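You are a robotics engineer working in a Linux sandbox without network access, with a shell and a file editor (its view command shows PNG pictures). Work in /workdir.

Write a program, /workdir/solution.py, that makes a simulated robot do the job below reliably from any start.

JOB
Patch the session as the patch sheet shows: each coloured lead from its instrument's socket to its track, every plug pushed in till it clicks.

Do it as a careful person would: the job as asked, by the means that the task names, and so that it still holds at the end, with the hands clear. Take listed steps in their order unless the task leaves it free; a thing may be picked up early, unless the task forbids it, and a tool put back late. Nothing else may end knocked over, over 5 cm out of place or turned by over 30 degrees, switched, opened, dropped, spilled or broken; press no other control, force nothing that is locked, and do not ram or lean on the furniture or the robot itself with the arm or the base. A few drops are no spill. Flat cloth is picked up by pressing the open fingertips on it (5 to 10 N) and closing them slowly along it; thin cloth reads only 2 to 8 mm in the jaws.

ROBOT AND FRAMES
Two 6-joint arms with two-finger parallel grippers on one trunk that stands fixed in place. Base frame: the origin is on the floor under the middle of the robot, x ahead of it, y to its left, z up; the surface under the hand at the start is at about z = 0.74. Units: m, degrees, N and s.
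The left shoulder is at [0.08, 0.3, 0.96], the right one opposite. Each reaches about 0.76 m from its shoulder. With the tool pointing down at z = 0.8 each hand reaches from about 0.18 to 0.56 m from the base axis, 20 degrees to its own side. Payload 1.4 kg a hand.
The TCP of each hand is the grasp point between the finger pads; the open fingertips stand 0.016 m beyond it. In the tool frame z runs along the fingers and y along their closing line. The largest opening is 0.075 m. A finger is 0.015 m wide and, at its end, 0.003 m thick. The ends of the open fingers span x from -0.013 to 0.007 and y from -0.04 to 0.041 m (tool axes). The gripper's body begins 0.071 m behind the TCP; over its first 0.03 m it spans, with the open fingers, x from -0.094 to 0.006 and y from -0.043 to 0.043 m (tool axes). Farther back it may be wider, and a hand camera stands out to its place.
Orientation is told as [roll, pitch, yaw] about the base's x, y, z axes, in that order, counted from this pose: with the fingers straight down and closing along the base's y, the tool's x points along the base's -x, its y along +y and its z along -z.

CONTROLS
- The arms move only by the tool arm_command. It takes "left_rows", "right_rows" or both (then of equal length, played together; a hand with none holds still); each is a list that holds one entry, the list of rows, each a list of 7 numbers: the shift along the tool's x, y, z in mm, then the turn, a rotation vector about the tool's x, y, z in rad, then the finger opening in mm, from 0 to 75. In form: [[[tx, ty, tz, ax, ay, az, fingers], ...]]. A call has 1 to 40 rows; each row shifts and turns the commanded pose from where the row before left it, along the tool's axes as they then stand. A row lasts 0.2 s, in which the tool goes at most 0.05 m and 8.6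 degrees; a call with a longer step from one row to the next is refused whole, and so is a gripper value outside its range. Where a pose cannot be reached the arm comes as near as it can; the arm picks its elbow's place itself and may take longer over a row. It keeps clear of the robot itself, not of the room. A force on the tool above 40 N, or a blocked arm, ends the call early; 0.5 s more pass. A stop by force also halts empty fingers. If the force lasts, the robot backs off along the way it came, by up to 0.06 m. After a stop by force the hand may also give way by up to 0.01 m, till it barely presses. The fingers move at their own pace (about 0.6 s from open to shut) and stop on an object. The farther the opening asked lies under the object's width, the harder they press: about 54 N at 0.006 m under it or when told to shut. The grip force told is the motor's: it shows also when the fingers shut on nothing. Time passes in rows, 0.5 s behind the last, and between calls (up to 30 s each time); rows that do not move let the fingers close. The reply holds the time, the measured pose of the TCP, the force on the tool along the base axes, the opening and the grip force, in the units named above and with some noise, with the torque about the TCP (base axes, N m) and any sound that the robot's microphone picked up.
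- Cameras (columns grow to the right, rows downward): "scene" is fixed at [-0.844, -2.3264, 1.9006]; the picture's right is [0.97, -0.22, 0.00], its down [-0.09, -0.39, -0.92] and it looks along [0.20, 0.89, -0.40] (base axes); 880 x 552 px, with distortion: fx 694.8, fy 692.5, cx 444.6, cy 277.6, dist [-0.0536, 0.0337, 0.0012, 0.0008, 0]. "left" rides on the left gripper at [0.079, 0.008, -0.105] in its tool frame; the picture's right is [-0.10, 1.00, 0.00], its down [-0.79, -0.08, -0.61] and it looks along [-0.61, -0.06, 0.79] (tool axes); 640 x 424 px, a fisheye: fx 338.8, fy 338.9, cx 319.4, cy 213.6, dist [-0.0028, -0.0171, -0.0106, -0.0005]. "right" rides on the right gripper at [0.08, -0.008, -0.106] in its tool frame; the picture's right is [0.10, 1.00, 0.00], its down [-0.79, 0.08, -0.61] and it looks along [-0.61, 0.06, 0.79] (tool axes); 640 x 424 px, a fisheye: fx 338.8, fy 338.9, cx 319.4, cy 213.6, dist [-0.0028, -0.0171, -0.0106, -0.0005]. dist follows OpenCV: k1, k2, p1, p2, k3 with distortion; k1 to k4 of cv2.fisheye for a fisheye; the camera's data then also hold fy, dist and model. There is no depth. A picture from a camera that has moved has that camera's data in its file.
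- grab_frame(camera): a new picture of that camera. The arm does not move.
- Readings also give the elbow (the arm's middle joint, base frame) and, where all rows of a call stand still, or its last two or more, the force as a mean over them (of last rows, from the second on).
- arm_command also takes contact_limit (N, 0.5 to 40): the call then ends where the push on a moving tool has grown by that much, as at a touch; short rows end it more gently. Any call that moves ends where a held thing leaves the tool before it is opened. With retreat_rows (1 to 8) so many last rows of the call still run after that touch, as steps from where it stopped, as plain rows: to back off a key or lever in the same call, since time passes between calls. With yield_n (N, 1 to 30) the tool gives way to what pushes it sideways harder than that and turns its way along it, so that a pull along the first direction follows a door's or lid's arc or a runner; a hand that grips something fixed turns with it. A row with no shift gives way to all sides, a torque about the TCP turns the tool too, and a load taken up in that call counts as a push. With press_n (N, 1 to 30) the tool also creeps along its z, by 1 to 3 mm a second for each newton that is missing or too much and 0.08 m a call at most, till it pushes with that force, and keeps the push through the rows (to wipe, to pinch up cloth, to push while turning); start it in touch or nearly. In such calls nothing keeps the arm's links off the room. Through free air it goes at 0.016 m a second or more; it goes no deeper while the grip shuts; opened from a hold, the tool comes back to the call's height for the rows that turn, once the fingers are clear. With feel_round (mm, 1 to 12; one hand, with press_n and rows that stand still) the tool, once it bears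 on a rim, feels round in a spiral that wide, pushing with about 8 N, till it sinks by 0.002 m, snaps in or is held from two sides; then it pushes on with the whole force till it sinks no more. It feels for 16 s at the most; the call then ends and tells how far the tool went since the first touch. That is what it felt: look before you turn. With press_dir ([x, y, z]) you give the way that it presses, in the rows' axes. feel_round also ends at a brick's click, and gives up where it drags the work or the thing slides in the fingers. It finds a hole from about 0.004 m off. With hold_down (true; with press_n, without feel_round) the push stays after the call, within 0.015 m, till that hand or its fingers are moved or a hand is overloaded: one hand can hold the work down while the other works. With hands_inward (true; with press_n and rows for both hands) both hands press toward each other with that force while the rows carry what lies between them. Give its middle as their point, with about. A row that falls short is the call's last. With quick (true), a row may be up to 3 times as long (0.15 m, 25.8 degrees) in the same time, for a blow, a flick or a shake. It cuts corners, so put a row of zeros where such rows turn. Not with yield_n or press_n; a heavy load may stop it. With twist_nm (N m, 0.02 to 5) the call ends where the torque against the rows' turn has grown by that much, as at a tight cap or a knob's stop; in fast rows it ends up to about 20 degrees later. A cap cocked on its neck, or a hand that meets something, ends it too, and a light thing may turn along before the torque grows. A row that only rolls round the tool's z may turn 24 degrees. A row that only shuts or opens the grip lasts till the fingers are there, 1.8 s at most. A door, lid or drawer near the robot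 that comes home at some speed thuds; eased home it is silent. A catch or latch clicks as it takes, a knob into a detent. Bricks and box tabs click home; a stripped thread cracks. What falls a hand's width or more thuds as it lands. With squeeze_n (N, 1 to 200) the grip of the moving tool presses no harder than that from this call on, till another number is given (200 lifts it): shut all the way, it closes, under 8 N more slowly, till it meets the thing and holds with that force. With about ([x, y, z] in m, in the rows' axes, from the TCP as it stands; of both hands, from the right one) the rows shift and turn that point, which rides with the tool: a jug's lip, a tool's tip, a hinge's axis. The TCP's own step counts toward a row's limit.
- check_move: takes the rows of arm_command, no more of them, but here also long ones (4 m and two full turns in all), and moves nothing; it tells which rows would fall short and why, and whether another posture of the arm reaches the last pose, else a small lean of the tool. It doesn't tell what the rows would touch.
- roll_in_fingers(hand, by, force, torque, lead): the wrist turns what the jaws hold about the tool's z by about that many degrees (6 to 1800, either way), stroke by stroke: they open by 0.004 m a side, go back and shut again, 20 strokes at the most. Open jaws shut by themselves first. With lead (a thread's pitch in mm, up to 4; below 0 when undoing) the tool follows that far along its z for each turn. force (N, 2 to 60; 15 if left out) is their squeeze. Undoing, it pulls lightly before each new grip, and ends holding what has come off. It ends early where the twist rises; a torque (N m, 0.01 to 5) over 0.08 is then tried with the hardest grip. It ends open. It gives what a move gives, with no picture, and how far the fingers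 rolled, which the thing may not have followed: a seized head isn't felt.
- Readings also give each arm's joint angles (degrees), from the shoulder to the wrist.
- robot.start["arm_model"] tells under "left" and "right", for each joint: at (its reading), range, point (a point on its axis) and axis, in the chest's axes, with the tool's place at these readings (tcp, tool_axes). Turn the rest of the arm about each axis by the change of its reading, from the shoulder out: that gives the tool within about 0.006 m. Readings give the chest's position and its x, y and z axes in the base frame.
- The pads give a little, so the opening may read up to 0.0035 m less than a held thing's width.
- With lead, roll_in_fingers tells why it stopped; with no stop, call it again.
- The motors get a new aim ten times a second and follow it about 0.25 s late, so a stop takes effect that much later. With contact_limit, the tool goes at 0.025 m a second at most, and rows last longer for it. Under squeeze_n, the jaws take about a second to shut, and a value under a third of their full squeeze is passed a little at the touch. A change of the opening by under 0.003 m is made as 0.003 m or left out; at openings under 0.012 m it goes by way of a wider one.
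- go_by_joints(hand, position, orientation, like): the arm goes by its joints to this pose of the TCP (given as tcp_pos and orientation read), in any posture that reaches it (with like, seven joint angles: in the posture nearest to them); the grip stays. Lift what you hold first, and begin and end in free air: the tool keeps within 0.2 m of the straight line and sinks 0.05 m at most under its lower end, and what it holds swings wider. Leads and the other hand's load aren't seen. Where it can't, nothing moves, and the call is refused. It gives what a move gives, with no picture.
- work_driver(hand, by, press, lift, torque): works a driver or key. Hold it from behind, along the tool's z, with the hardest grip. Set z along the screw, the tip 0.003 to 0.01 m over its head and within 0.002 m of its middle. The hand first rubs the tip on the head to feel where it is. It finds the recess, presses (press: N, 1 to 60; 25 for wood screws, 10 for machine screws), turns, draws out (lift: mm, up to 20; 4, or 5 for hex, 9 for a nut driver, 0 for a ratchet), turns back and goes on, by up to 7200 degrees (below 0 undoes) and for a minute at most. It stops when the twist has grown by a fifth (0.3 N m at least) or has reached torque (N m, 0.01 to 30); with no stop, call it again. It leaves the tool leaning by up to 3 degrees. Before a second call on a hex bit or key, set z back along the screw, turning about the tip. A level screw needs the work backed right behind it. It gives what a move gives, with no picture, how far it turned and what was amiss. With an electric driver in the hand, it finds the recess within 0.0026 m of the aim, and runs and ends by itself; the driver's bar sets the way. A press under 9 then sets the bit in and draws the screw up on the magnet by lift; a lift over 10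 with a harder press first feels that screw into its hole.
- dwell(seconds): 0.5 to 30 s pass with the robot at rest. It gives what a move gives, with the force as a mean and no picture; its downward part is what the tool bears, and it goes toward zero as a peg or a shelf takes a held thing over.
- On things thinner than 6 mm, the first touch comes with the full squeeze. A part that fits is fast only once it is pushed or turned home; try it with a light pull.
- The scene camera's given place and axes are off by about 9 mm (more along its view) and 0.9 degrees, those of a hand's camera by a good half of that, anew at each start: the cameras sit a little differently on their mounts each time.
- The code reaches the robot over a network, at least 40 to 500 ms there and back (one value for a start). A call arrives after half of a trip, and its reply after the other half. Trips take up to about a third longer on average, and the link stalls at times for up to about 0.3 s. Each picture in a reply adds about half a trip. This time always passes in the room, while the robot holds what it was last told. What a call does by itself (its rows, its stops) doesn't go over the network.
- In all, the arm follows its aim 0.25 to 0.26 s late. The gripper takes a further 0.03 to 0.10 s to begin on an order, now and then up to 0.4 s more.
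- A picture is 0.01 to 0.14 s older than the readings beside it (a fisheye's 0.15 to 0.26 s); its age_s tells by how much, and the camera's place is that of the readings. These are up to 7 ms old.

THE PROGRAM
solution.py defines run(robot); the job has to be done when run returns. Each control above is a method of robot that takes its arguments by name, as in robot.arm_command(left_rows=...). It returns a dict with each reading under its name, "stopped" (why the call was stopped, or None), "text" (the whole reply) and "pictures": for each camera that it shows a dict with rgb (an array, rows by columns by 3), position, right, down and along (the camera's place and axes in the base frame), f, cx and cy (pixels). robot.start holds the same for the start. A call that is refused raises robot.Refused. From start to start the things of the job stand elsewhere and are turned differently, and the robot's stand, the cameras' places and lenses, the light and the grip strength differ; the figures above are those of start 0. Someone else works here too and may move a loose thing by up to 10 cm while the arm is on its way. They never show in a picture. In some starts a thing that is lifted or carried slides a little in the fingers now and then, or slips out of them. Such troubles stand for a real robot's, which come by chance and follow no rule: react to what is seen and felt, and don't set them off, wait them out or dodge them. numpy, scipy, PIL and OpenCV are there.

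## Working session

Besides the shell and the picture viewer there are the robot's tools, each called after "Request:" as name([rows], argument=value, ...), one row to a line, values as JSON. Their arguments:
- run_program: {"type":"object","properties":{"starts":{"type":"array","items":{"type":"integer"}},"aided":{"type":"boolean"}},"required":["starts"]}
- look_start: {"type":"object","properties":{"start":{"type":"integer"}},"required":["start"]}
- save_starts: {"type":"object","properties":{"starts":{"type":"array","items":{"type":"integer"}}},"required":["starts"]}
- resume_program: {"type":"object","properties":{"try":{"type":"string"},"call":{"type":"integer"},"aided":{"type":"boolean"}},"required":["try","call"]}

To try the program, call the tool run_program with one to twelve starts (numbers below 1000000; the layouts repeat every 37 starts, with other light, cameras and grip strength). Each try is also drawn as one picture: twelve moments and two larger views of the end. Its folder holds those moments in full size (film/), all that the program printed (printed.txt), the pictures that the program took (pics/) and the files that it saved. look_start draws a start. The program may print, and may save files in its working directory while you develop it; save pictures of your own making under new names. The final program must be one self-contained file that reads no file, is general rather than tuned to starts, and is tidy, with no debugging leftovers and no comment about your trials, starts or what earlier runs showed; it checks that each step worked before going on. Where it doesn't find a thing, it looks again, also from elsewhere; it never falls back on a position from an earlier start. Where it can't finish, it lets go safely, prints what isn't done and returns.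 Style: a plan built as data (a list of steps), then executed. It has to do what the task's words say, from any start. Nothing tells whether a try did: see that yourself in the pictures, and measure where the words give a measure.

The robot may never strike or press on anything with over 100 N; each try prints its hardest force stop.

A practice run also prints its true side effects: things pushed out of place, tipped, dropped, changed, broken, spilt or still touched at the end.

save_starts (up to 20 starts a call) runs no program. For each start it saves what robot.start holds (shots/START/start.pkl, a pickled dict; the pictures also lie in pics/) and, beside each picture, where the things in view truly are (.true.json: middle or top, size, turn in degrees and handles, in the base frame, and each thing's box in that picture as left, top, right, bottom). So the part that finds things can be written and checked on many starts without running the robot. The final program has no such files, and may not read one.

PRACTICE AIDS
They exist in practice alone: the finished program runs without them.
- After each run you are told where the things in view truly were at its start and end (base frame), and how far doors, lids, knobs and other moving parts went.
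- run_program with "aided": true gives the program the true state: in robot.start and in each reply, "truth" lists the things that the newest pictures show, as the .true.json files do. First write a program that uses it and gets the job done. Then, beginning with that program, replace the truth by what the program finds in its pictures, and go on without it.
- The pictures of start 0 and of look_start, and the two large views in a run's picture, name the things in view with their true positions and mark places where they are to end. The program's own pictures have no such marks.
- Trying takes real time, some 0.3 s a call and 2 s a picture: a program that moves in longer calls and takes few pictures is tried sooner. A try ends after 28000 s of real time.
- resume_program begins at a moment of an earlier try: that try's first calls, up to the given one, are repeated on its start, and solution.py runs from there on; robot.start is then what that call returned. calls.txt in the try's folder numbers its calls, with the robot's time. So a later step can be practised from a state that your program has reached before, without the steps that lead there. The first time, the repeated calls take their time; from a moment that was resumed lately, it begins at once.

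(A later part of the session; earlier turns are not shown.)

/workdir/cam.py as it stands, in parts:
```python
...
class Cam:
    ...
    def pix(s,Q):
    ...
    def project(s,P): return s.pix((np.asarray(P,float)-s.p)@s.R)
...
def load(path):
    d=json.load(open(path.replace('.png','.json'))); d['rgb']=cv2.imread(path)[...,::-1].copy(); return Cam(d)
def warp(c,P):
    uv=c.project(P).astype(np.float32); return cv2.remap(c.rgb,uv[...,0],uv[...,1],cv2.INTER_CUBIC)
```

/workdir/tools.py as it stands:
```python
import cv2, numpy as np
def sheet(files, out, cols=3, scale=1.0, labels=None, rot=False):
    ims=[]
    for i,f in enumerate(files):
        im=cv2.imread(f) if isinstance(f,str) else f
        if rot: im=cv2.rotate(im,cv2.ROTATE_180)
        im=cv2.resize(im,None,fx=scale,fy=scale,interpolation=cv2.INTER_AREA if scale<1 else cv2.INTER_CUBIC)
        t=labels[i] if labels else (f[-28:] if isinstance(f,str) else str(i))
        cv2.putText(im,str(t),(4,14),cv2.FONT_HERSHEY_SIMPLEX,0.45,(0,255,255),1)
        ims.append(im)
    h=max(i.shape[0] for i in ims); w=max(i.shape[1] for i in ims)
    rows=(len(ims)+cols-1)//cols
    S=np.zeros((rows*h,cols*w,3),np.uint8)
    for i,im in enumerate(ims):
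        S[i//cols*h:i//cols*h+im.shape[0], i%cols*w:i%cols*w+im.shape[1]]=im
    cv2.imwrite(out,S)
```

View /workdir/tmp/a.png

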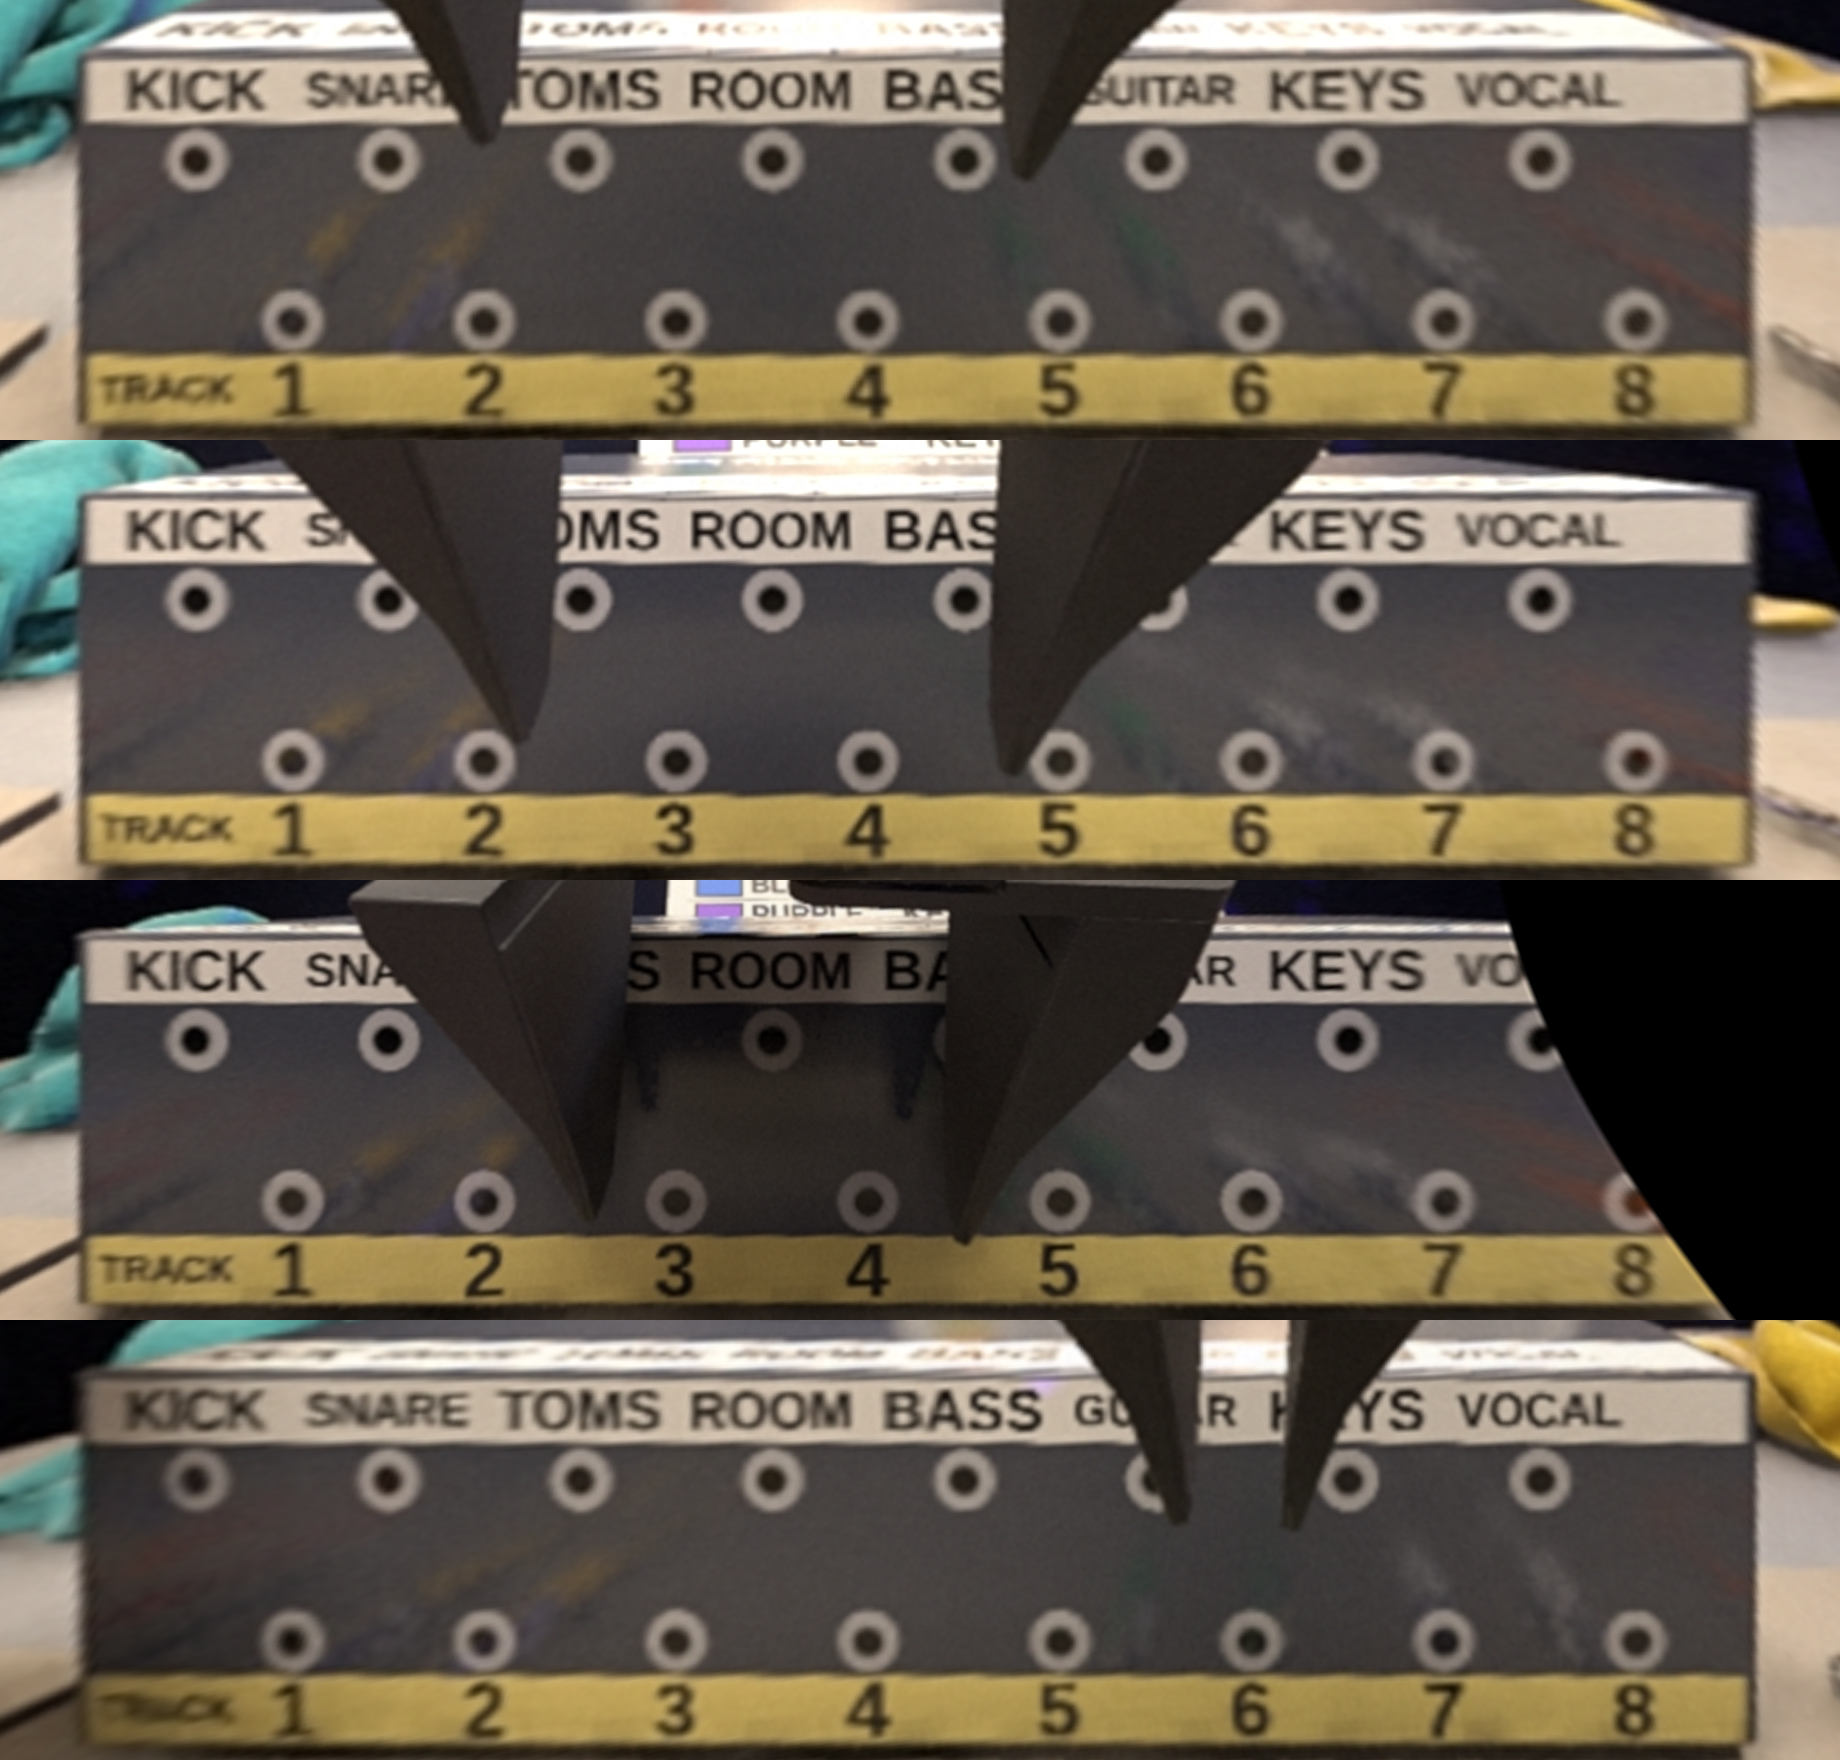

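```bash
cd /workdir; cat > t4.py <<'E'
from cam import *
from scipy.optimize import least_squares
C=pickle.load(open('tmp/cams0.pkl','rb'))
ims=[]
for z in (0.755,):
  for k in ('002','035','011'):
    X,Y=np.meshgrid(np.arange(0.52,0.39,-0.00025),np.arange(-0.18,-0.335,-0.00025),indexing='ij')
    im=warp(C[k],np.stack([X,Y,np.full_like(Y,z)],-1)).copy()
    for y in (-0.208,-0.252): cv2.line(im,(int((-0.18-y)/0.00025),0),(int((-0.18-y)/0.00025),600),(255,0,255),1)
    for x in (0.405,0.44,0.475): cv2.line(im,(0,int((0.52-x)/0.00025)),(800,int((0.52-x)/0.00025)),(255,0,255),1)
    ims.append(im[:,:620])
cv2.imwrite('tmp/a.png',np.hstack(ims)[...,::-1])
E
python3 t4.py
```

```text
(no output)
```

View /workdir/tmp/a.png

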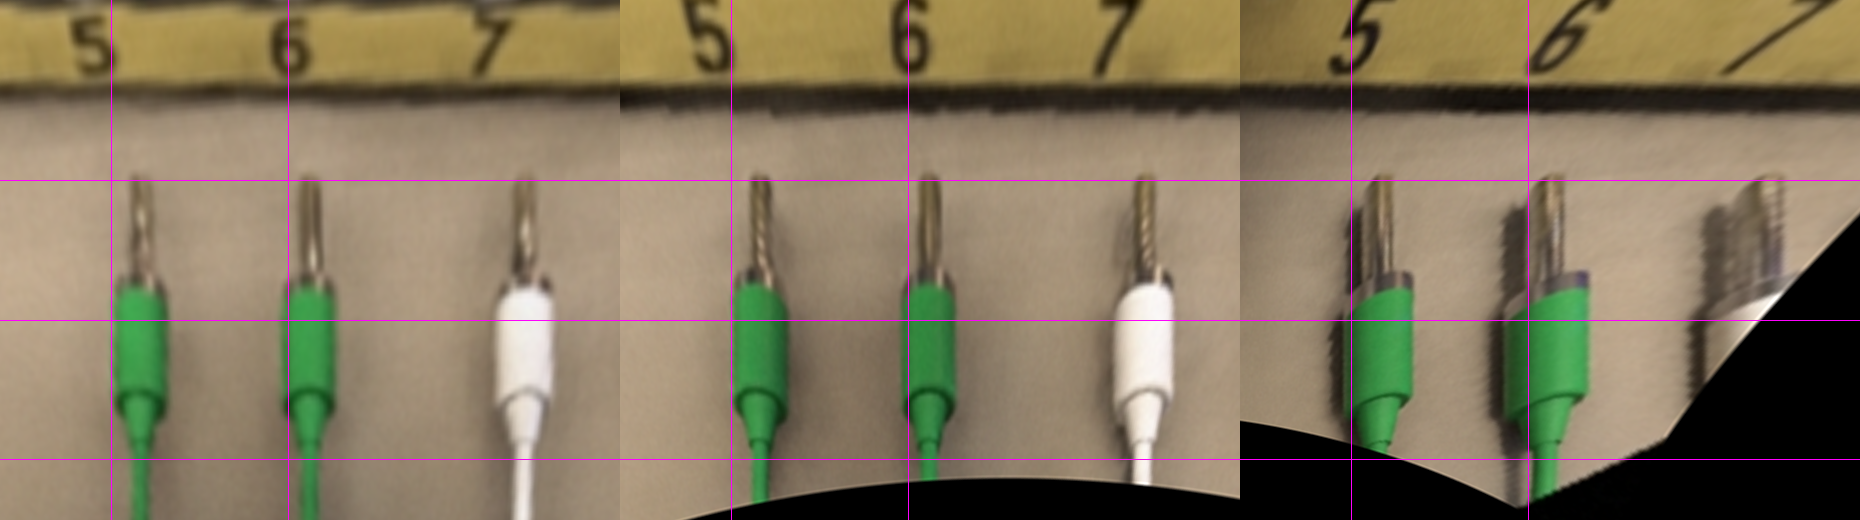

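```bash
cd /workdir; cat > t5.py <<'E'
from cam import *
from scipy.optimize import least_squares
C=pickle.load(open('tmp/cams0.pkl','rb'))
# triangulate barrel axis (y,z) from colour silhouettes: planes through camera
P={'y1':(0.032,'y'),'y2':(-0.012,'y'),'g1':(-0.208,'g'),'g2':(-0.252,'g')}
obs={n:[] for n in P}
for k,c in C.items():
    for n,(y,col) in P.items():
        y0=-0.215+(y+0.208)*0.958
        X,Y=np.meshgrid(np.arange(0.430,0.440,0.0005),np.arange(y0-0.02,y0+0.02,0.0001),indexing='ij')
        Q=np.stack([X,Y,np.full_like(Y,0.755)],-1); uv=c.project(Q)
        if uv.min()<3 or uv[...,0].max()>636 or uv[...,1].max()>420: continue
        im=warp(c,Q).astype(float).mean(0)
        s=(im[:,1]-im[:,0]) if col=='g' else (im[:,1]-im[:,2])
        s=s-np.median(s[np.r_[0:30,-30:0]]); m=np.where(s>0.45*s.max())[0]
        if s.max()<30 or m[0]<5 or m[-1]>394: continue
        a=[np.arctan2(Y[0,i]-c.p[1],c.p[2]-0.755) for i in (m[0],m[-1])]
        obs[n].append((c.p[1],c.p[2],np.mean(a),(a[1]-a[0])/2))
for n,o in obs.items():
    o=np.array(o)
    f=lambda x: (np.arctan2(x[0]-o[:,0],o[:,1]-x[1])-o[:,2])
    r=least_squares(f,[P[n][0],0.755],loss='soft_l1',f_scale=0.002); print(n,len(o),r.x.round(5),(r.fun*1000).round(1),'rad',(np.sin(o[:,3])*np.hypot(r.x[0]-o[:,0],o[:,1]-r.x[1])*1000).round(1))
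E
python3 t5.py
```

```text
y1 9 [0.01474 0.75627] [ 0.4 -0.1 -0.5  0.1  0.7  0.5 -0.  -0.9 -1.1] rad [6.1 5.5 5.9 5.6 5.6 5.5 6.1 5.2 5.2]
y2 8 [-0.02676  0.75568] [ 0.4  0.4 -0.2 -0.5  1.  -0.3 -0.3 -0.4] rad [6.1 5.8 6.  5.8 5.9 5.7 5.7 5.6]
g1 8 [-0.21481  0.75505] [ 0.1 -0.1  0.3  0.2 -0.3 -0.  -0.2  0.1] rad [6.3 6.3 6.3 6.3 6.3 6.3 6.3 6.3]
g2 8 [-0.25706  0.75516] [ 0.2  0.7 -0.2  0.1 -0.3  0.3 -0.5 -0.1] rad [6.3 6.4 6.3 6.1 6.1 6.1 6.4 6.4]
```

```bash
cd /workdir; cat > exp_lib.py <<'E'
import numpy as np, cv2, pickle, math
from scipy.spatial.transform import Rotation as Rot
from scipy.optimize import least_squares
R0=np.diag([-1.,1.,-1.])
def rpy2R(o): return Rot.from_euler('xyz',o,degrees=True).as_matrix()@R0
def R2rpy(R): return Rot.from_matrix(R@R0.T).as_euler('xyz',degrees=True)
def T_(R,p):
    T=np.eye(4); T[:3,:3]=R; T[:3,3]=p; return T
inv=np.linalg.inv
def expT(x): return T_(Rot.from_rotvec(x[:3]).as_matrix(),x[3:6])
E
sed -n '/^class Cam/,/^def load/p' cam.py | grep -v '^def load' >> exp_lib.py
cat >> exp_lib.py <<'E'
def warp(c,P):
    uv=c.project(P).astype(np.float32); return cv2.remap(c.rgb,uv[...,0],uv[...,1],cv2.INTER_CUBIC)
S=np.array([[0.5,0.0275-0.05*i-(0.025 if row=='L' else 0),0.8227 if row=='U' else 0.781] for row in 'UL' for i in range(8)])
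RES=0.0004
def ringT():
    t=np.arange(-23,24)*RES; rr=np.hypot(*np.meshgrid(t,t))
    T=((rr>0.00385)&(rr<0.008)).astype(np.float32); T[rr<0.00385]=-0.3; return cv2.GaussianBlur(T,(0,0),1.5)
RT=ringT()
def pnp(c,n=30):
  for n in (n,8):
    g=np.arange(-23-n,24+n)*RES; o=[]
    for i,s in enumerate(S):
        Y,Z=np.meshgrid(-g,-g); P=np.stack([np.full_like(Y,s[0]),s[1]+Y,s[2]+Z],-1)
        im=cv2.cvtColor(warp(c,P),cv2.COLOR_RGB2GRAY).astype(np.float32)
        m=cv2.matchTemplate(im,RT,cv2.TM_CCOEFF_NORMED); _,v,_,(a,b)=cv2.minMaxLoc(m)
        if v>0.8 and 0<a<m.shape[1]-1 and 0<b<m.shape[0]-1:
            da=.5*(m[b,a-1]-m[b,a+1])/(m[b,a-1]-2*m[b,a]+m[b,a+1]); db=.5*(m[b-1,a]-m[b+1,a])/(m[b-1,a]-2*m[b,a]+m[b+1,a])
            o.append((s,c.project(s-np.array([0,a+da-n,b+db-n])*RES)))
    if len(o)<5: return 0
    P=np.array([q[0] for q in o]); U=np.array([q[1] for q in o])
    f=lambda z: (c.pix((P-c.p-z[3:])@(c.R@Rot.from_rotvec(z[:3]).as_matrix()))-U).ravel()
    r=least_squares(f,np.zeros(6),loss='soft_l1',f_scale=0.3,x_scale=0.01)
    c.R=c.R@Rot.from_rotvec(r.x[:3]).as_matrix(); c.p=c.p+r.x[3:]
  return len(o)
class Arm:
    def __init__(s,robot,side):
        s.robot=robot; s.side=side; s.last=robot.start; s.sync(); s.g=round(robot.start[side+'_grip_width']*1000); s.E=np.eye(4); s.log=[]
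        s.g=min(s.g,75)
    def sync(s): s.p,s.R=s.meas()
    def meas(s):
        return np.array(s.last[s.side+'_tcp_pos'],float), rpy2R(s.last[s.side+'_orientation'])
    def rows(s,p,R,g=None,step=0.03,ang=6,hold=0):
        g=s.g if g is None else g
        p=np.array(p,float)
        rv=Rot.from_matrix(s.R.T@R).as_rotvec()
        n=max(1,int(np.ceil(max(np.linalg.norm(p-s.p)/step,np.degrees(np.linalg.norm(rv))/ang))))
        rows=[];Rc=s.R.copy()
        for i in range(n):
            d=Rc.T@((p-s.p)/n)*1000
            rows.append([*map(float,d),*map(float,rv/n),float(g)])
            Rc=Rc@Rot.from_rotvec(rv/n).as_matrix()
        rows+=[[0,0,0,0,0,0,float(g)]]*hold
        return rows
    def move(s,p,R=None,g=None,step=0.03,ang=6,hold=0,**kw):
        R=s.R if R is None else R
        rows=s.rows(p,R,g,step,ang,hold)
        s.last=s.robot.arm_command(**{s.side+'_rows':[rows]},**kw)
        s.p=np.array(p,float); s.R=R; s.g=s.g if g is None else g
        if s.last['stopped'] or 'press_n' in kw: s.sync()
        return s.last
    def show(s,tag=''):
        p,R=s.meas(); L=s.last
        extra=[l for l in L['text'].split('\n') if not l.startswith(('left_','right_','chest','time_s')) and 'joints allow' not in l]
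        print(tag,s.side[0],'t',L['time_s'],'p',p,'err',np.round((p-s.p)*1000,1),'rpy',L[s.side+'_orientation'],'F',L[s.side+'_wrist_force'],'g',L[s.side+'_grip_width'],L[s.side+'_gripper_force'],'stop',L['stopped'],extra)
    def look(s,tag=''):
        r=s.robot.grab_frame(camera=s.side); c=Cam(r['pictures'][s.side]); Tr=T_(c.R,c.p)
        T=Tr@s.E; c.R,c.p=T[:3,:3],T[:3,3]; n=pnp(c)
        if n: s.E=inv(Tr)@T_(c.R,c.p)
        p,R=s.meas(); s.mount=inv(T_(R,p))@Tr
        Tt=T_(c.R,c.p)@inv(s.mount)
        print('  look',tag,n,'true tcp',Tt[:3,3].round(4),R2rpy(Tt[:3,:3]).round(1),'d',((Tt[:3,3]-p)*1000).round(1))
        s.log.append(dict(tag=tag,cam=c.__dict__,n=n,last={k:v for k,v in s.last.items() if k!='pictures'},Tr=Tr,truth=r.get('truth')))
        s.Tt=Tt
        return c
    def goto(s,p,R,**kw):
        # true pose wanted (nominal mount)
        X=s.mount@s.E@inv(s.mount); T=T_(R,p)@inv(X)
        return s.move(T[:3,3],T[:3,:3],**kw)
E
cat > main.py <<'E'
def run(robot):
    L=Arm(robot,'left'); A=Arm(robot,'right')
    A.move([0.38,-0.2,0.90],rpy2R([0,-25,0]),hold=1); A.show()
    A.E=expT(np.array([-6.700e-02,-1.080e-02,3.710e-02,2.000e-04,-2.600e-03,6.900e-03]))
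    A.look('first')
    A.goto([0.42,-0.10,0.83],rpy2R([0,-25,0]),hold=1); A.look('open')
    L.move([0.40,0.10,0.90],rpy2R([0,-25,-45]),hold=1); L.show(); L.look('l1')
    L.move([0.43,0.03,0.84],rpy2R([0,-35,-80]),hold=1); L.show(); L.look('l2')
    for g in (40,14,0):
        A.move(A.p,g=g,hold=2); A.show(); A.look('g%d'%g); L.look('l_g%d'%g)
    L.move([0.40,0.12,0.92],rpy2R([0,-25,-45]),hold=1)
    Rg=rpy2R([0,-25,0])
    tip=np.array([0,0,0.010])
    tgt=np.array([0.427,-0.252,0.755])-Rg@tip
    A.goto(tgt+[0,0,0.05],Rg,g=34,hold=1); A.show(); A.look('hover')
    A.goto(tgt+[0,0,0.02],Rg,hold=1); A.show(); A.look('hover2')
    A.goto(tgt+[0,0,-0.01],Rg,step=0.004,contact_limit=4); A.show('down'); A.look('down')
    A.move(A.p+[0,0,0.001],g=0,hold=3); A.show('closed'); A.look('closed')
    A.move(A.p+[0,0,0.026],hold=1); A.show('lifted'); A.look('lifted')
    L.move([0.43,-0.08,0.85],rpy2R([0,-35,-80]),hold=1); L.show(); L.look('l3')
    pickle.dump((A.log,L.log),open('out.pkl','wb'))
E
cat exp_lib.py main.py > solution.py
```

```text
(no output)
```

Request:
run_program(starts=[0], aided=true)

```text
start 0: the program ran to its end; ended at 35 s after 30 calls; force stops 0; side effects: pb green b is still touched; picture: runs/004_start0/film.png
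truly, at the start (base frame, m): red jack lead middle [0.387, 0.155, 0.751]; red jack plug middle [0.49, 0.173, 0.755], turned -92.0 degrees; red jack plug middle [0.488, 0.129, 0.755], turned -92.0 degrees; orange jack lead middle [0.398, -0.446, 0.751]; orange jack plug middle [0.5, -0.423, 0.755], turned -90.0 degrees; orange jack plug middle [0.5, -0.467, 0.755], turned -90.0 degrees; yellow jack lead middle [0.338, 0.009, 0.751]; yellow jack plug middle [0.44, 0.032, 0.755], turned -90.0 degrees; yellow jack plug middle [0.44, -0.012, 0.755], turned -90.0 degrees; green jack lead middle [0.338, -0.23, 0.751]; green jack plug middle [0.44, -0.208, 0.755], turned -90.0 degrees; green jack plug middle [0.44, -0.252, 0.755], turned -90.0 degrees; blue jack lead middle [0.39, 0.247, 0.751]; blue jack plug middle [0.493, 0.265, 0.755], turned -92.0 degrees; blue jack plug middle [0.492, 0.221, 0.755], turned -92.0 degrees; purple jack lead middle [0.398, -0.541, 0.751]
truly, at the end (base frame, m): red jack lead middle [0.387, 0.155, 0.751]; red jack plug middle [0.49, 0.173, 0.755], turned -92.0 degrees; red jack plug middle [0.488, 0.129, 0.755], turned -92.0 degrees; orange jack lead middle [0.398, -0.446, 0.751]; orange jack plug middle [0.5, -0.423, 0.755], turned -90.0 degrees; orange jack plug middle [0.5, -0.467, 0.755], turned -90.0 degrees; yellow jack lead middle [0.338, 0.009, 0.751]; yellow jack plug middle [0.44, 0.032, 0.755], turned -90.0 degrees; yellow jack plug middle [0.44, -0.012, 0.755], turned -90.0 degrees; green jack lead middle [0.338, -0.231, 0.759]; green jack plug middle [0.44, -0.208, 0.755], turned -90.0 degrees; green jack plug middle [0.438, -0.257, 0.781], turned -91.0 degrees; blue jack lead middle [0.39, 0.247, 0.751]; blue jack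 plug middle [0.493, 0.265, 0.755], turned -92.0 degrees; blue jack plug middle [0.492, 0.221, 0.755], turned -92.0 degrees; purple jack lead middle [0.398, -0.541, 0.751]
2.4 p [ 0.4164 -0.1109  0.8249] err [-0.4 -1.  -0.9] rpy [-1.7, -21.5, 1.9] F [0.3, -0.4, -0.3] g 0.0401 0.1 stop None []
  look g40 11 true tcp [ 0.4187 -0.0996  0.827 ] [  0.6 -24.8  -0.2] d [ 2.3 11.3  2.1]
  look l_g40 0 true tcp [0.4305 0.0299 0.8405] [  0.2 -34.9 -80. ] d [-0.  0.  0.]
 r t 14.9 p [ 0.4167 -0.1112  0.8249] err [-0.1 -1.3 -0.9] rpy [-1.7, -21.5, 1.8] F [0.6, 0.4, 0.5] g 0.0139 0.1 stop None []
  look g14 14 true tcp [ 0.4187 -0.0996  0.8268] [  0.6 -24.7  -0.3] d [ 2.  11.6  1.9]
  look l_g14 0 true tcp [0.4305 0.0299 0.8405] [  0.2 -34.9 -80. ] d [-0.  0.  0.]
 r t 17.3 p [ 0.4166 -0.1111  0.8249] err [-0.2 -1.2 -0.9] rpy [-1.7, -21.5, 1.8] F [0.5, -0.6, -0.2] g 0.0 41.6 stop None []
  look g0 13 true tcp [ 0.4187 -0.0997  0.8268] [  0.6 -24.8  -0.3] d [ 2.1 11.4  1.9]
  look l_g0 0 true tcp [0.4305 0.0299 0.8405] [  0.2 -34.9 -80. ] d [-0.  0.  0.]
 r t 22.8 p [ 0.4214 -0.2645  0.8118] err [ 0.7 -1.1 -0.5] rpy [-2.6, -21.7, 1.7] F [0.6, 0.0, -0.3] g 0.0341 0.0 stop None []
  look hover 13 true tcp [ 0.4258 -0.2586  0.8151] [ -1.5 -25.1  -0.1] d [4.4 5.9 3.3]
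 r t 24.6 p [ 0.4191 -0.2586  0.7801] err [ 0.7 -0.7 -0.5] rpy [-1.2, -21.4, 1.8] F [-0.8, 0.0, 1.1] g 0.0341 0.1 stop None []
  look hover2 11 true tcp [ 0.4233 -0.2519  0.7835] [ -0.1 -25.    0.1] d [4.2 6.7 3.4]
down r t 27.5 p [ 0.4191 -0.2583  0.7585] err [0. 0. 0.] rpy [-1.2, -21.6, 1.8] F [0.3, 0.3, 2.1] g 0.0341 0.1 stop stopped in row 8 (right hand): the force on the tool changed by as much as was asked; the commanded pose now lies on the row's line, as far along as the tool got ["stopped in row 8 (right hand): the force on the tool changed by as much as was asked; the commanded pose now lies on the row's line, as far along as the tool got"]
  look down 10 true tcp [ 0.424  -0.2521  0.7617] [ -0.1 -25.3   0.1] d [4.9 6.2 3.2]
closed r t 29.7 p [ 0.4188 -0.2577  0.7585] err [-0.3  0.6 -1. ] rpy [-1.3, -21.6, 2.0] F [0.6, -0.4, 0.6] g 0.0132 54.3 stop None []
  look closed 10 true tcp [ 0.4233 -0.2523  0.7617] [ -0.2 -25.2   0.2] d [4.5 5.4 3.2]
lifted r t 31.3 p [ 0.4165 -0.2584  0.7851] err [-2.6 -0.1 -0.4] rpy [-1.3, -21.4, 1.9] F [-0.5, -0.6, -0.4] g 0.0132 53.3 stop None []
  look lifted 9 true tcp [ 0.4205 -0.2525  0.7881] [ -0.2 -25.    0.1] d [4.  5.9 3. ]
 l t 34.2 p [ 0.4275 -0.078   0.8518] err [-2.5  2.   1.8] rpy [0.2, -35.0, -80.0] F [1.3, -0.9, 0.9] g 0.0749 0.1 stop None []
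  look l3 0 true tcp [ 0.4275 -0.078   0.8518] [  0.2 -35.  -80. ] d [-0.  0.  0.]
```

```bash
cd /workdir; cat > view.py <<'E'
import sys,pickle
from tools import *
def logims(log,tags=None,crop=None):
    ims=[];lab=[]
    for l in log:
        if tags is None or l['tag'] in tags:
            im=cv2.rotate(l['cam']['rgb'][...,::-1].copy(),cv2.ROTATE_180)
            if crop: im=im[crop[1]:crop[3],crop[0]:crop[2]]
            ims.append(im); lab.append(l['tag'])
    return ims,lab
E
python3 -c "
from view import *
A,L=pickle.load(open('runs/004_start0/out.pkl','rb'))
i,l=logims(A,['hover','down','lifted']); j,m=logims(L,['l2','l_g14','l3'])
sheet(i+j,'tmp/a.png',cols=3,labels=l+m)
"
```

```text
(no output)
```

View /workdir/tmp/a.png

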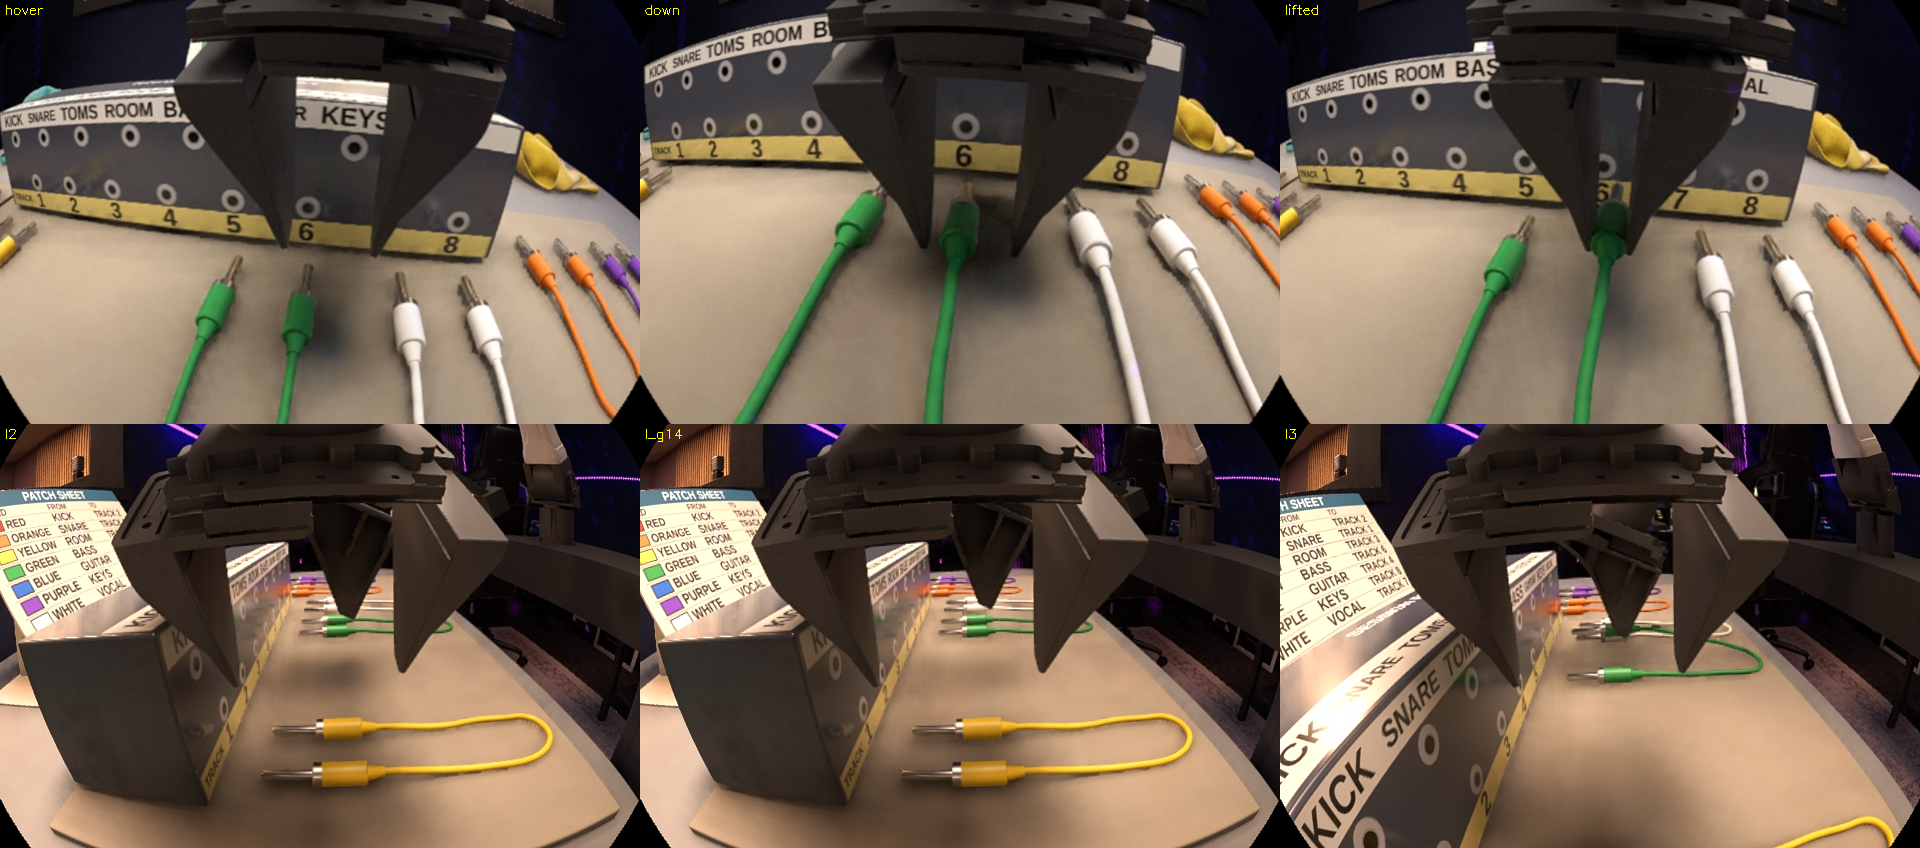

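```bash
cd /workdir; cat > t6.py <<'E'
from exp_lib import *
A,L=pickle.load(open('runs/004_start0/out.pkl','rb'))
def mk(l):
    c=Cam.__new__(Cam); c.__dict__=dict(l['cam']); return c
ims=[]
for la,ll,yy in (('g0','l_g0',0.0),('lifted','l3',0.0066)):
    a=[l for l in A if l['tag']==la][0]; b=[l for l in L if l['tag']==ll][0]
    ca=mk(a); c=mk(b)
    Tm=T_(rpy2R(a['last']['right_orientation']),a['last']['right_tcp_pos']); Tt=T_(ca.R,ca.p)@inv(inv(Tm)@a['Tr'])
    X,Z=np.meshgrid(np.arange(0.11,-0.11,-0.0003)[::-1],np.arange(0.14,-0.04,-0.0003))
    P=np.stack([Tt[0,3]-X,np.full_like(X,Tt[1,3]+yy),Tt[2,3]+Z],-1)
    im=warp(c,P); im=(255*(im/255.)**0.5).astype(np.uint8)
    im[::33,::2]=(0,255,255); im[::2,::33]=(0,255,255)
    ims.append(im)
cv2.imwrite('tmp/a.png',np.hstack(ims)[...,::-1])
E
python3 t6.py
```

```text
(no output)
```

View /workdir/tmp/a.png

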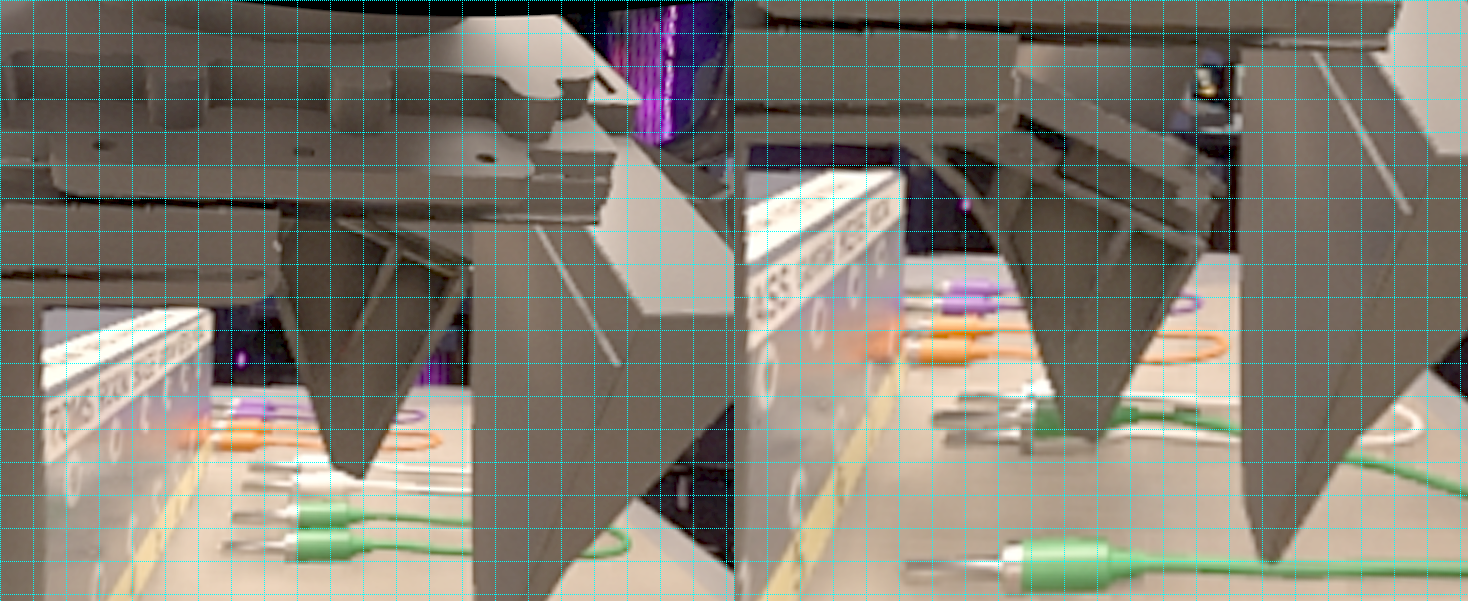

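```bash
cd /workdir; cat > main.py <<'E'
def run(robot):
    L=Arm(robot,'left'); A=Arm(robot,'right')
    A.move([0.38,-0.2,0.90],rpy2R([0,-25,0]),hold=1,g=13)
    A.E=expT(np.array([-6.700e-02,-1.080e-02,3.710e-02,2.000e-04,-2.600e-03,6.900e-03]))
    A.look('first')
    A.goto([0.44,-0.10,0.85],rpy2R([0,-35,0]),hold=1); A.look('open')
    L.move([0.38,0.10,0.97],rpy2R([0,-45,-45]),hold=1)
    L.move([0.36,0.06,0.97],rpy2R([0,-50,-90]),hold=1); L.show(); L.look('l2')
    L.move([0.38,0.2,0.97],rpy2R([0,-45,-45]),hold=1)
    for pitch in (30,35,40):
        Rg=rpy2R([0,-pitch,0])
        A.goto([0.44,-0.125,0.80],Rg,hold=1); A.look('a')
        A.goto([0.45,-0.125,0.786],Rg,hold=1); A.look('a')
        A.goto([0.50,-0.125,0.786],Rg,step=0.003,contact_limit=3); A.show('front%d'%pitch); A.look('front%d'%pitch)
        A.move(A.p-[0.03,0,0])
    for pitch in (25,35,40,45,50):
        Rg=rpy2R([0,-pitch,0])
        A.goto([0.44,-0.125,0.80],Rg,hold=1); A.look('a')
        A.goto([0.44,-0.125,0.75],Rg,step=0.003,contact_limit=3); A.show('down%d'%pitch); A.look('down%d'%pitch)
        A.move(A.p+[0,0,0.03])
    Rg=rpy2R([0,-37,0])
    tgt=np.array([0.421,-0.252+0.0045,0.755])-Rg@np.array([0,0,0.008])
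    A.goto([0.42,-0.2,0.85],Rg,g=30,hold=1); A.look('hover')
    A.goto(tgt+[0,0,0.04],Rg,g=30,hold=1); A.look('hover')
    A.goto(tgt+[0,0,0.015],Rg,hold=1); A.look('hover2')
    A.goto(tgt+[0,0,-0.01],Rg,step=0.003,contact_limit=3); A.show('down'); A.look('down')
    A.move(A.p+[0,0,0.001],g=0,hold=3); A.show('closed'); A.look('closed')
    T0=A.Tt.copy()
    A.goto(T0[:3,3]+[0,0.0045,0.026],T0[:3,:3],hold=1); A.show('lifted'); A.look('lifted')
    for i in range(2):
        d=T0[:3,3]+[0.018,0.0045,0.026]-A.Tt[:3,3]
        A.move(A.p+d,hold=1); A.show('near'); A.look('near')
    for i in range(14):
        A.move(A.p+[0.004,0,0],hold=1,step=0.002); A.show('push'); A.look('push%d'%i)
        if abs(A.last['right_wrist_force'][0])>30 or 'click' in A.last['text']: break
    A.move(A.p,g=24,hold=2); A.show('open'); A.look('open2')
    A.move(A.p+[-0.02,0,0.04]); A.look('away')
    pickle.dump((A.log,L.log),open('out.pkl','wb'))
E
cat exp_lib.py main.py > solution.py
```

```text
(no output)
```

Request:
run_program(starts=[0], aided=true)

```text
start 0: the program ran to its end; ended at 123 s after 102 calls; force stops 0; side effects: none; picture: runs/005_start0/film.png
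truly, at the start (base frame, m): red jack lead middle [0.387, 0.155, 0.751]; red jack plug middle [0.49, 0.173, 0.755], turned -92.0 degrees; red jack plug middle [0.488, 0.129, 0.755], turned -92.0 degrees; orange jack lead middle [0.398, -0.446, 0.751]; orange jack plug middle [0.5, -0.423, 0.755], turned -90.0 degrees; orange jack plug middle [0.5, -0.467, 0.755], turned -90.0 degrees; yellow jack lead middle [0.338, 0.009, 0.751]; yellow jack plug middle [0.44, 0.032, 0.755], turned -90.0 degrees; yellow jack plug middle [0.44, -0.012, 0.755], turned -90.0 degrees; green jack lead middle [0.338, -0.23, 0.751]; green jack plug middle [0.44, -0.208, 0.755], turned -90.0 degrees; green jack plug middle [0.44, -0.252, 0.755], turned -90.0 degrees; blue jack lead middle [0.39, 0.247, 0.751]; blue jack plug middle [0.493, 0.265, 0.755], turned -92.0 degrees; blue jack plug middle [0.492, 0.221, 0.755], turned -92.0 degrees; purple jack lead middle [0.398, -0.541, 0.751]
truly, at the end (base frame, m): red jack lead middle [0.387, 0.155, 0.751]; red jack plug middle [0.49, 0.173, 0.755], turned -92.0 degrees; red jack plug middle [0.488, 0.129, 0.755], turned -92.0 degrees; orange jack lead middle [0.398, -0.446, 0.751]; orange jack plug middle [0.5, -0.423, 0.755], turned -90.0 degrees; orange jack plug middle [0.5, -0.467, 0.755], turned -90.0 degrees; yellow jack lead middle [0.338, 0.009, 0.751]; yellow jack plug middle [0.44, 0.032, 0.755], turned -90.0 degrees; yellow jack plug middle [0.44, -0.012, 0.755], turned -90.0 degrees; green jack lead middle [0.351, -0.244, 0.751]; green jack plug middle [0.441, -0.208, 0.755], turned -88.0 degrees; green jack plug middle [0.461, -0.251, 0.755], turned -83.0 degrees; blue jack lead middle [0.39, 0.247, 0.751]; blue jack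 plug middle [0.493, 0.265, 0.755], turned -92.0 degrees; blue jack plug middle [0.492, 0.221, 0.755], turned -92.0 degrees; purple jack lead middle [0.398, -0.541, 0.751]
2.2   1.   -4.2] rpy [-2.3, -30.1, 2.6] F [-7.1, 0.2, 4.9] g 0.0132 53.1 stop None []
  look push4 13 true tcp [ 0.4412 -0.2431  0.7831] [ -0.8 -33.6   0.8] d [2.6 8.2 6.3]
push r t 102.5 p [ 0.4391 -0.2513  0.7756] err [-15.7   1.   -5.4] rpy [-2.3, -29.0, 2.7] F [-7.3, 0.0, 4.7] g 0.0132 53.6 stop None []
  look push5 13 true tcp [ 0.4414 -0.2435  0.7812] [ -0.8 -32.5   1. ] d [2.3 7.8 5.6]
push r t 104.7 p [ 0.4394 -0.2517  0.775 ] err [-19.4   0.6  -6. ] rpy [-2.3, -28.4, 2.7] F [-7.9, 0.4, 5.1] g 0.0132 54.1 stop None []
  look push6 12 true tcp [ 0.4414 -0.2434  0.7804] [ -0.9 -31.8   1. ] d [2.  8.3 5.4]
push r t 106.7 p [ 0.4399 -0.252   0.7728] err [-22.9   0.3  -8.2] rpy [-2.1, -27.8, 2.7] F [-8.8, 0.4, 4.3] g 0.0132 53.8 stop None []
  look push7 12 true tcp [ 0.4417 -0.2437  0.7779] [ -0.7 -31.2   1.1] d [1.8 8.3 5.1]
push r t 108.7 p [ 0.4404 -0.2518  0.7723] err [-26.4   0.5  -8.7] rpy [-2.2, -27.0, 2.8] F [-9.7, 0.3, 4.8] g 0.0132 53.5 stop None []
  look push8 12 true tcp [ 0.442  -0.2437  0.7771] [ -0.8 -30.4   1.2] d [1.6 8.1 4.8]
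push r t 110.7 p [ 0.4412 -0.252   0.7714] err [-29.6   0.3  -9.6] rpy [-2.2, -26.1, 2.8] F [-11.7, -0.2, 5.7] g 0.0132 53.8 stop None []
  look push9 12 true tcp [ 0.4428 -0.2438  0.7757] [ -0.9 -29.4   1.2] d [1.6 8.2 4.3]
push r t 112.7 p [ 0.4416 -0.2522  0.7706] err [-33.2   0.1 -10.4] rpy [-2.2, -25.5, 2.8] F [-11.7, 1.2, 5.6] g 0.0132 54.2 stop None []
  look push10 11 true tcp [ 0.4428 -0.2437  0.7749] [ -0.9 -28.8   1.2] d [1.2 8.5 4.3]
push r t 114.8 p [ 0.443  -0.2519  0.7708] err [-35.8   0.4 -10.2] rpy [-2.1, -24.7, 2.9] F [-11.4, -0.1, 5.2] g 0.0132 54.5 stop None []
  look push11 11 true tcp [ 0.4442 -0.2436  0.7748] [ -0.8 -27.9   1.4] d [1.2 8.3 4. ]
push r t 116.9 p [ 0.4442 -0.2522  0.7691] err [-38.6   0.1 -11.9] rpy [-2.2, -23.9, 2.9] F [-13.2, 1.3, 4.3] g 0.0132 53.6 stop None []
  look push12 11 true tcp [ 0.445  -0.2439  0.7726] [ -1.  -27.1   1.4] d [0.8 8.3 3.5]
push r t 119.0 p [ 0.445  -0.252   0.7676] err [-41.8   0.3 -13.4] rpy [-2.2, -23.4, 2.9] F [-13.0, -0.3, 4.2] g 0.0132 53.8 stop None []
  look push13 12 true tcp [ 0.446  -0.2435  0.7709] [ -1.  -26.5   1.4] d [1.  8.5 3.3]
open r t 121.1 p [ 0.4766 -0.2491  0.7783] err [-10.2   3.2  -2.7] rpy [-1.6, -30.9, 2.4] F [-4.2, -0.2, 1.3] g 0.024 0.1 stop None []
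  look open2 12 true tcp [ 0.4784 -0.2413  0.7844] [ -0.1 -34.3   0.6] d [1.8 7.8 6.1]
  look away 13 true tcp [ 0.4693 -0.244   0.8278] [ -0.2 -36.5   0.2] d [2.2 5.8 6.8]
```

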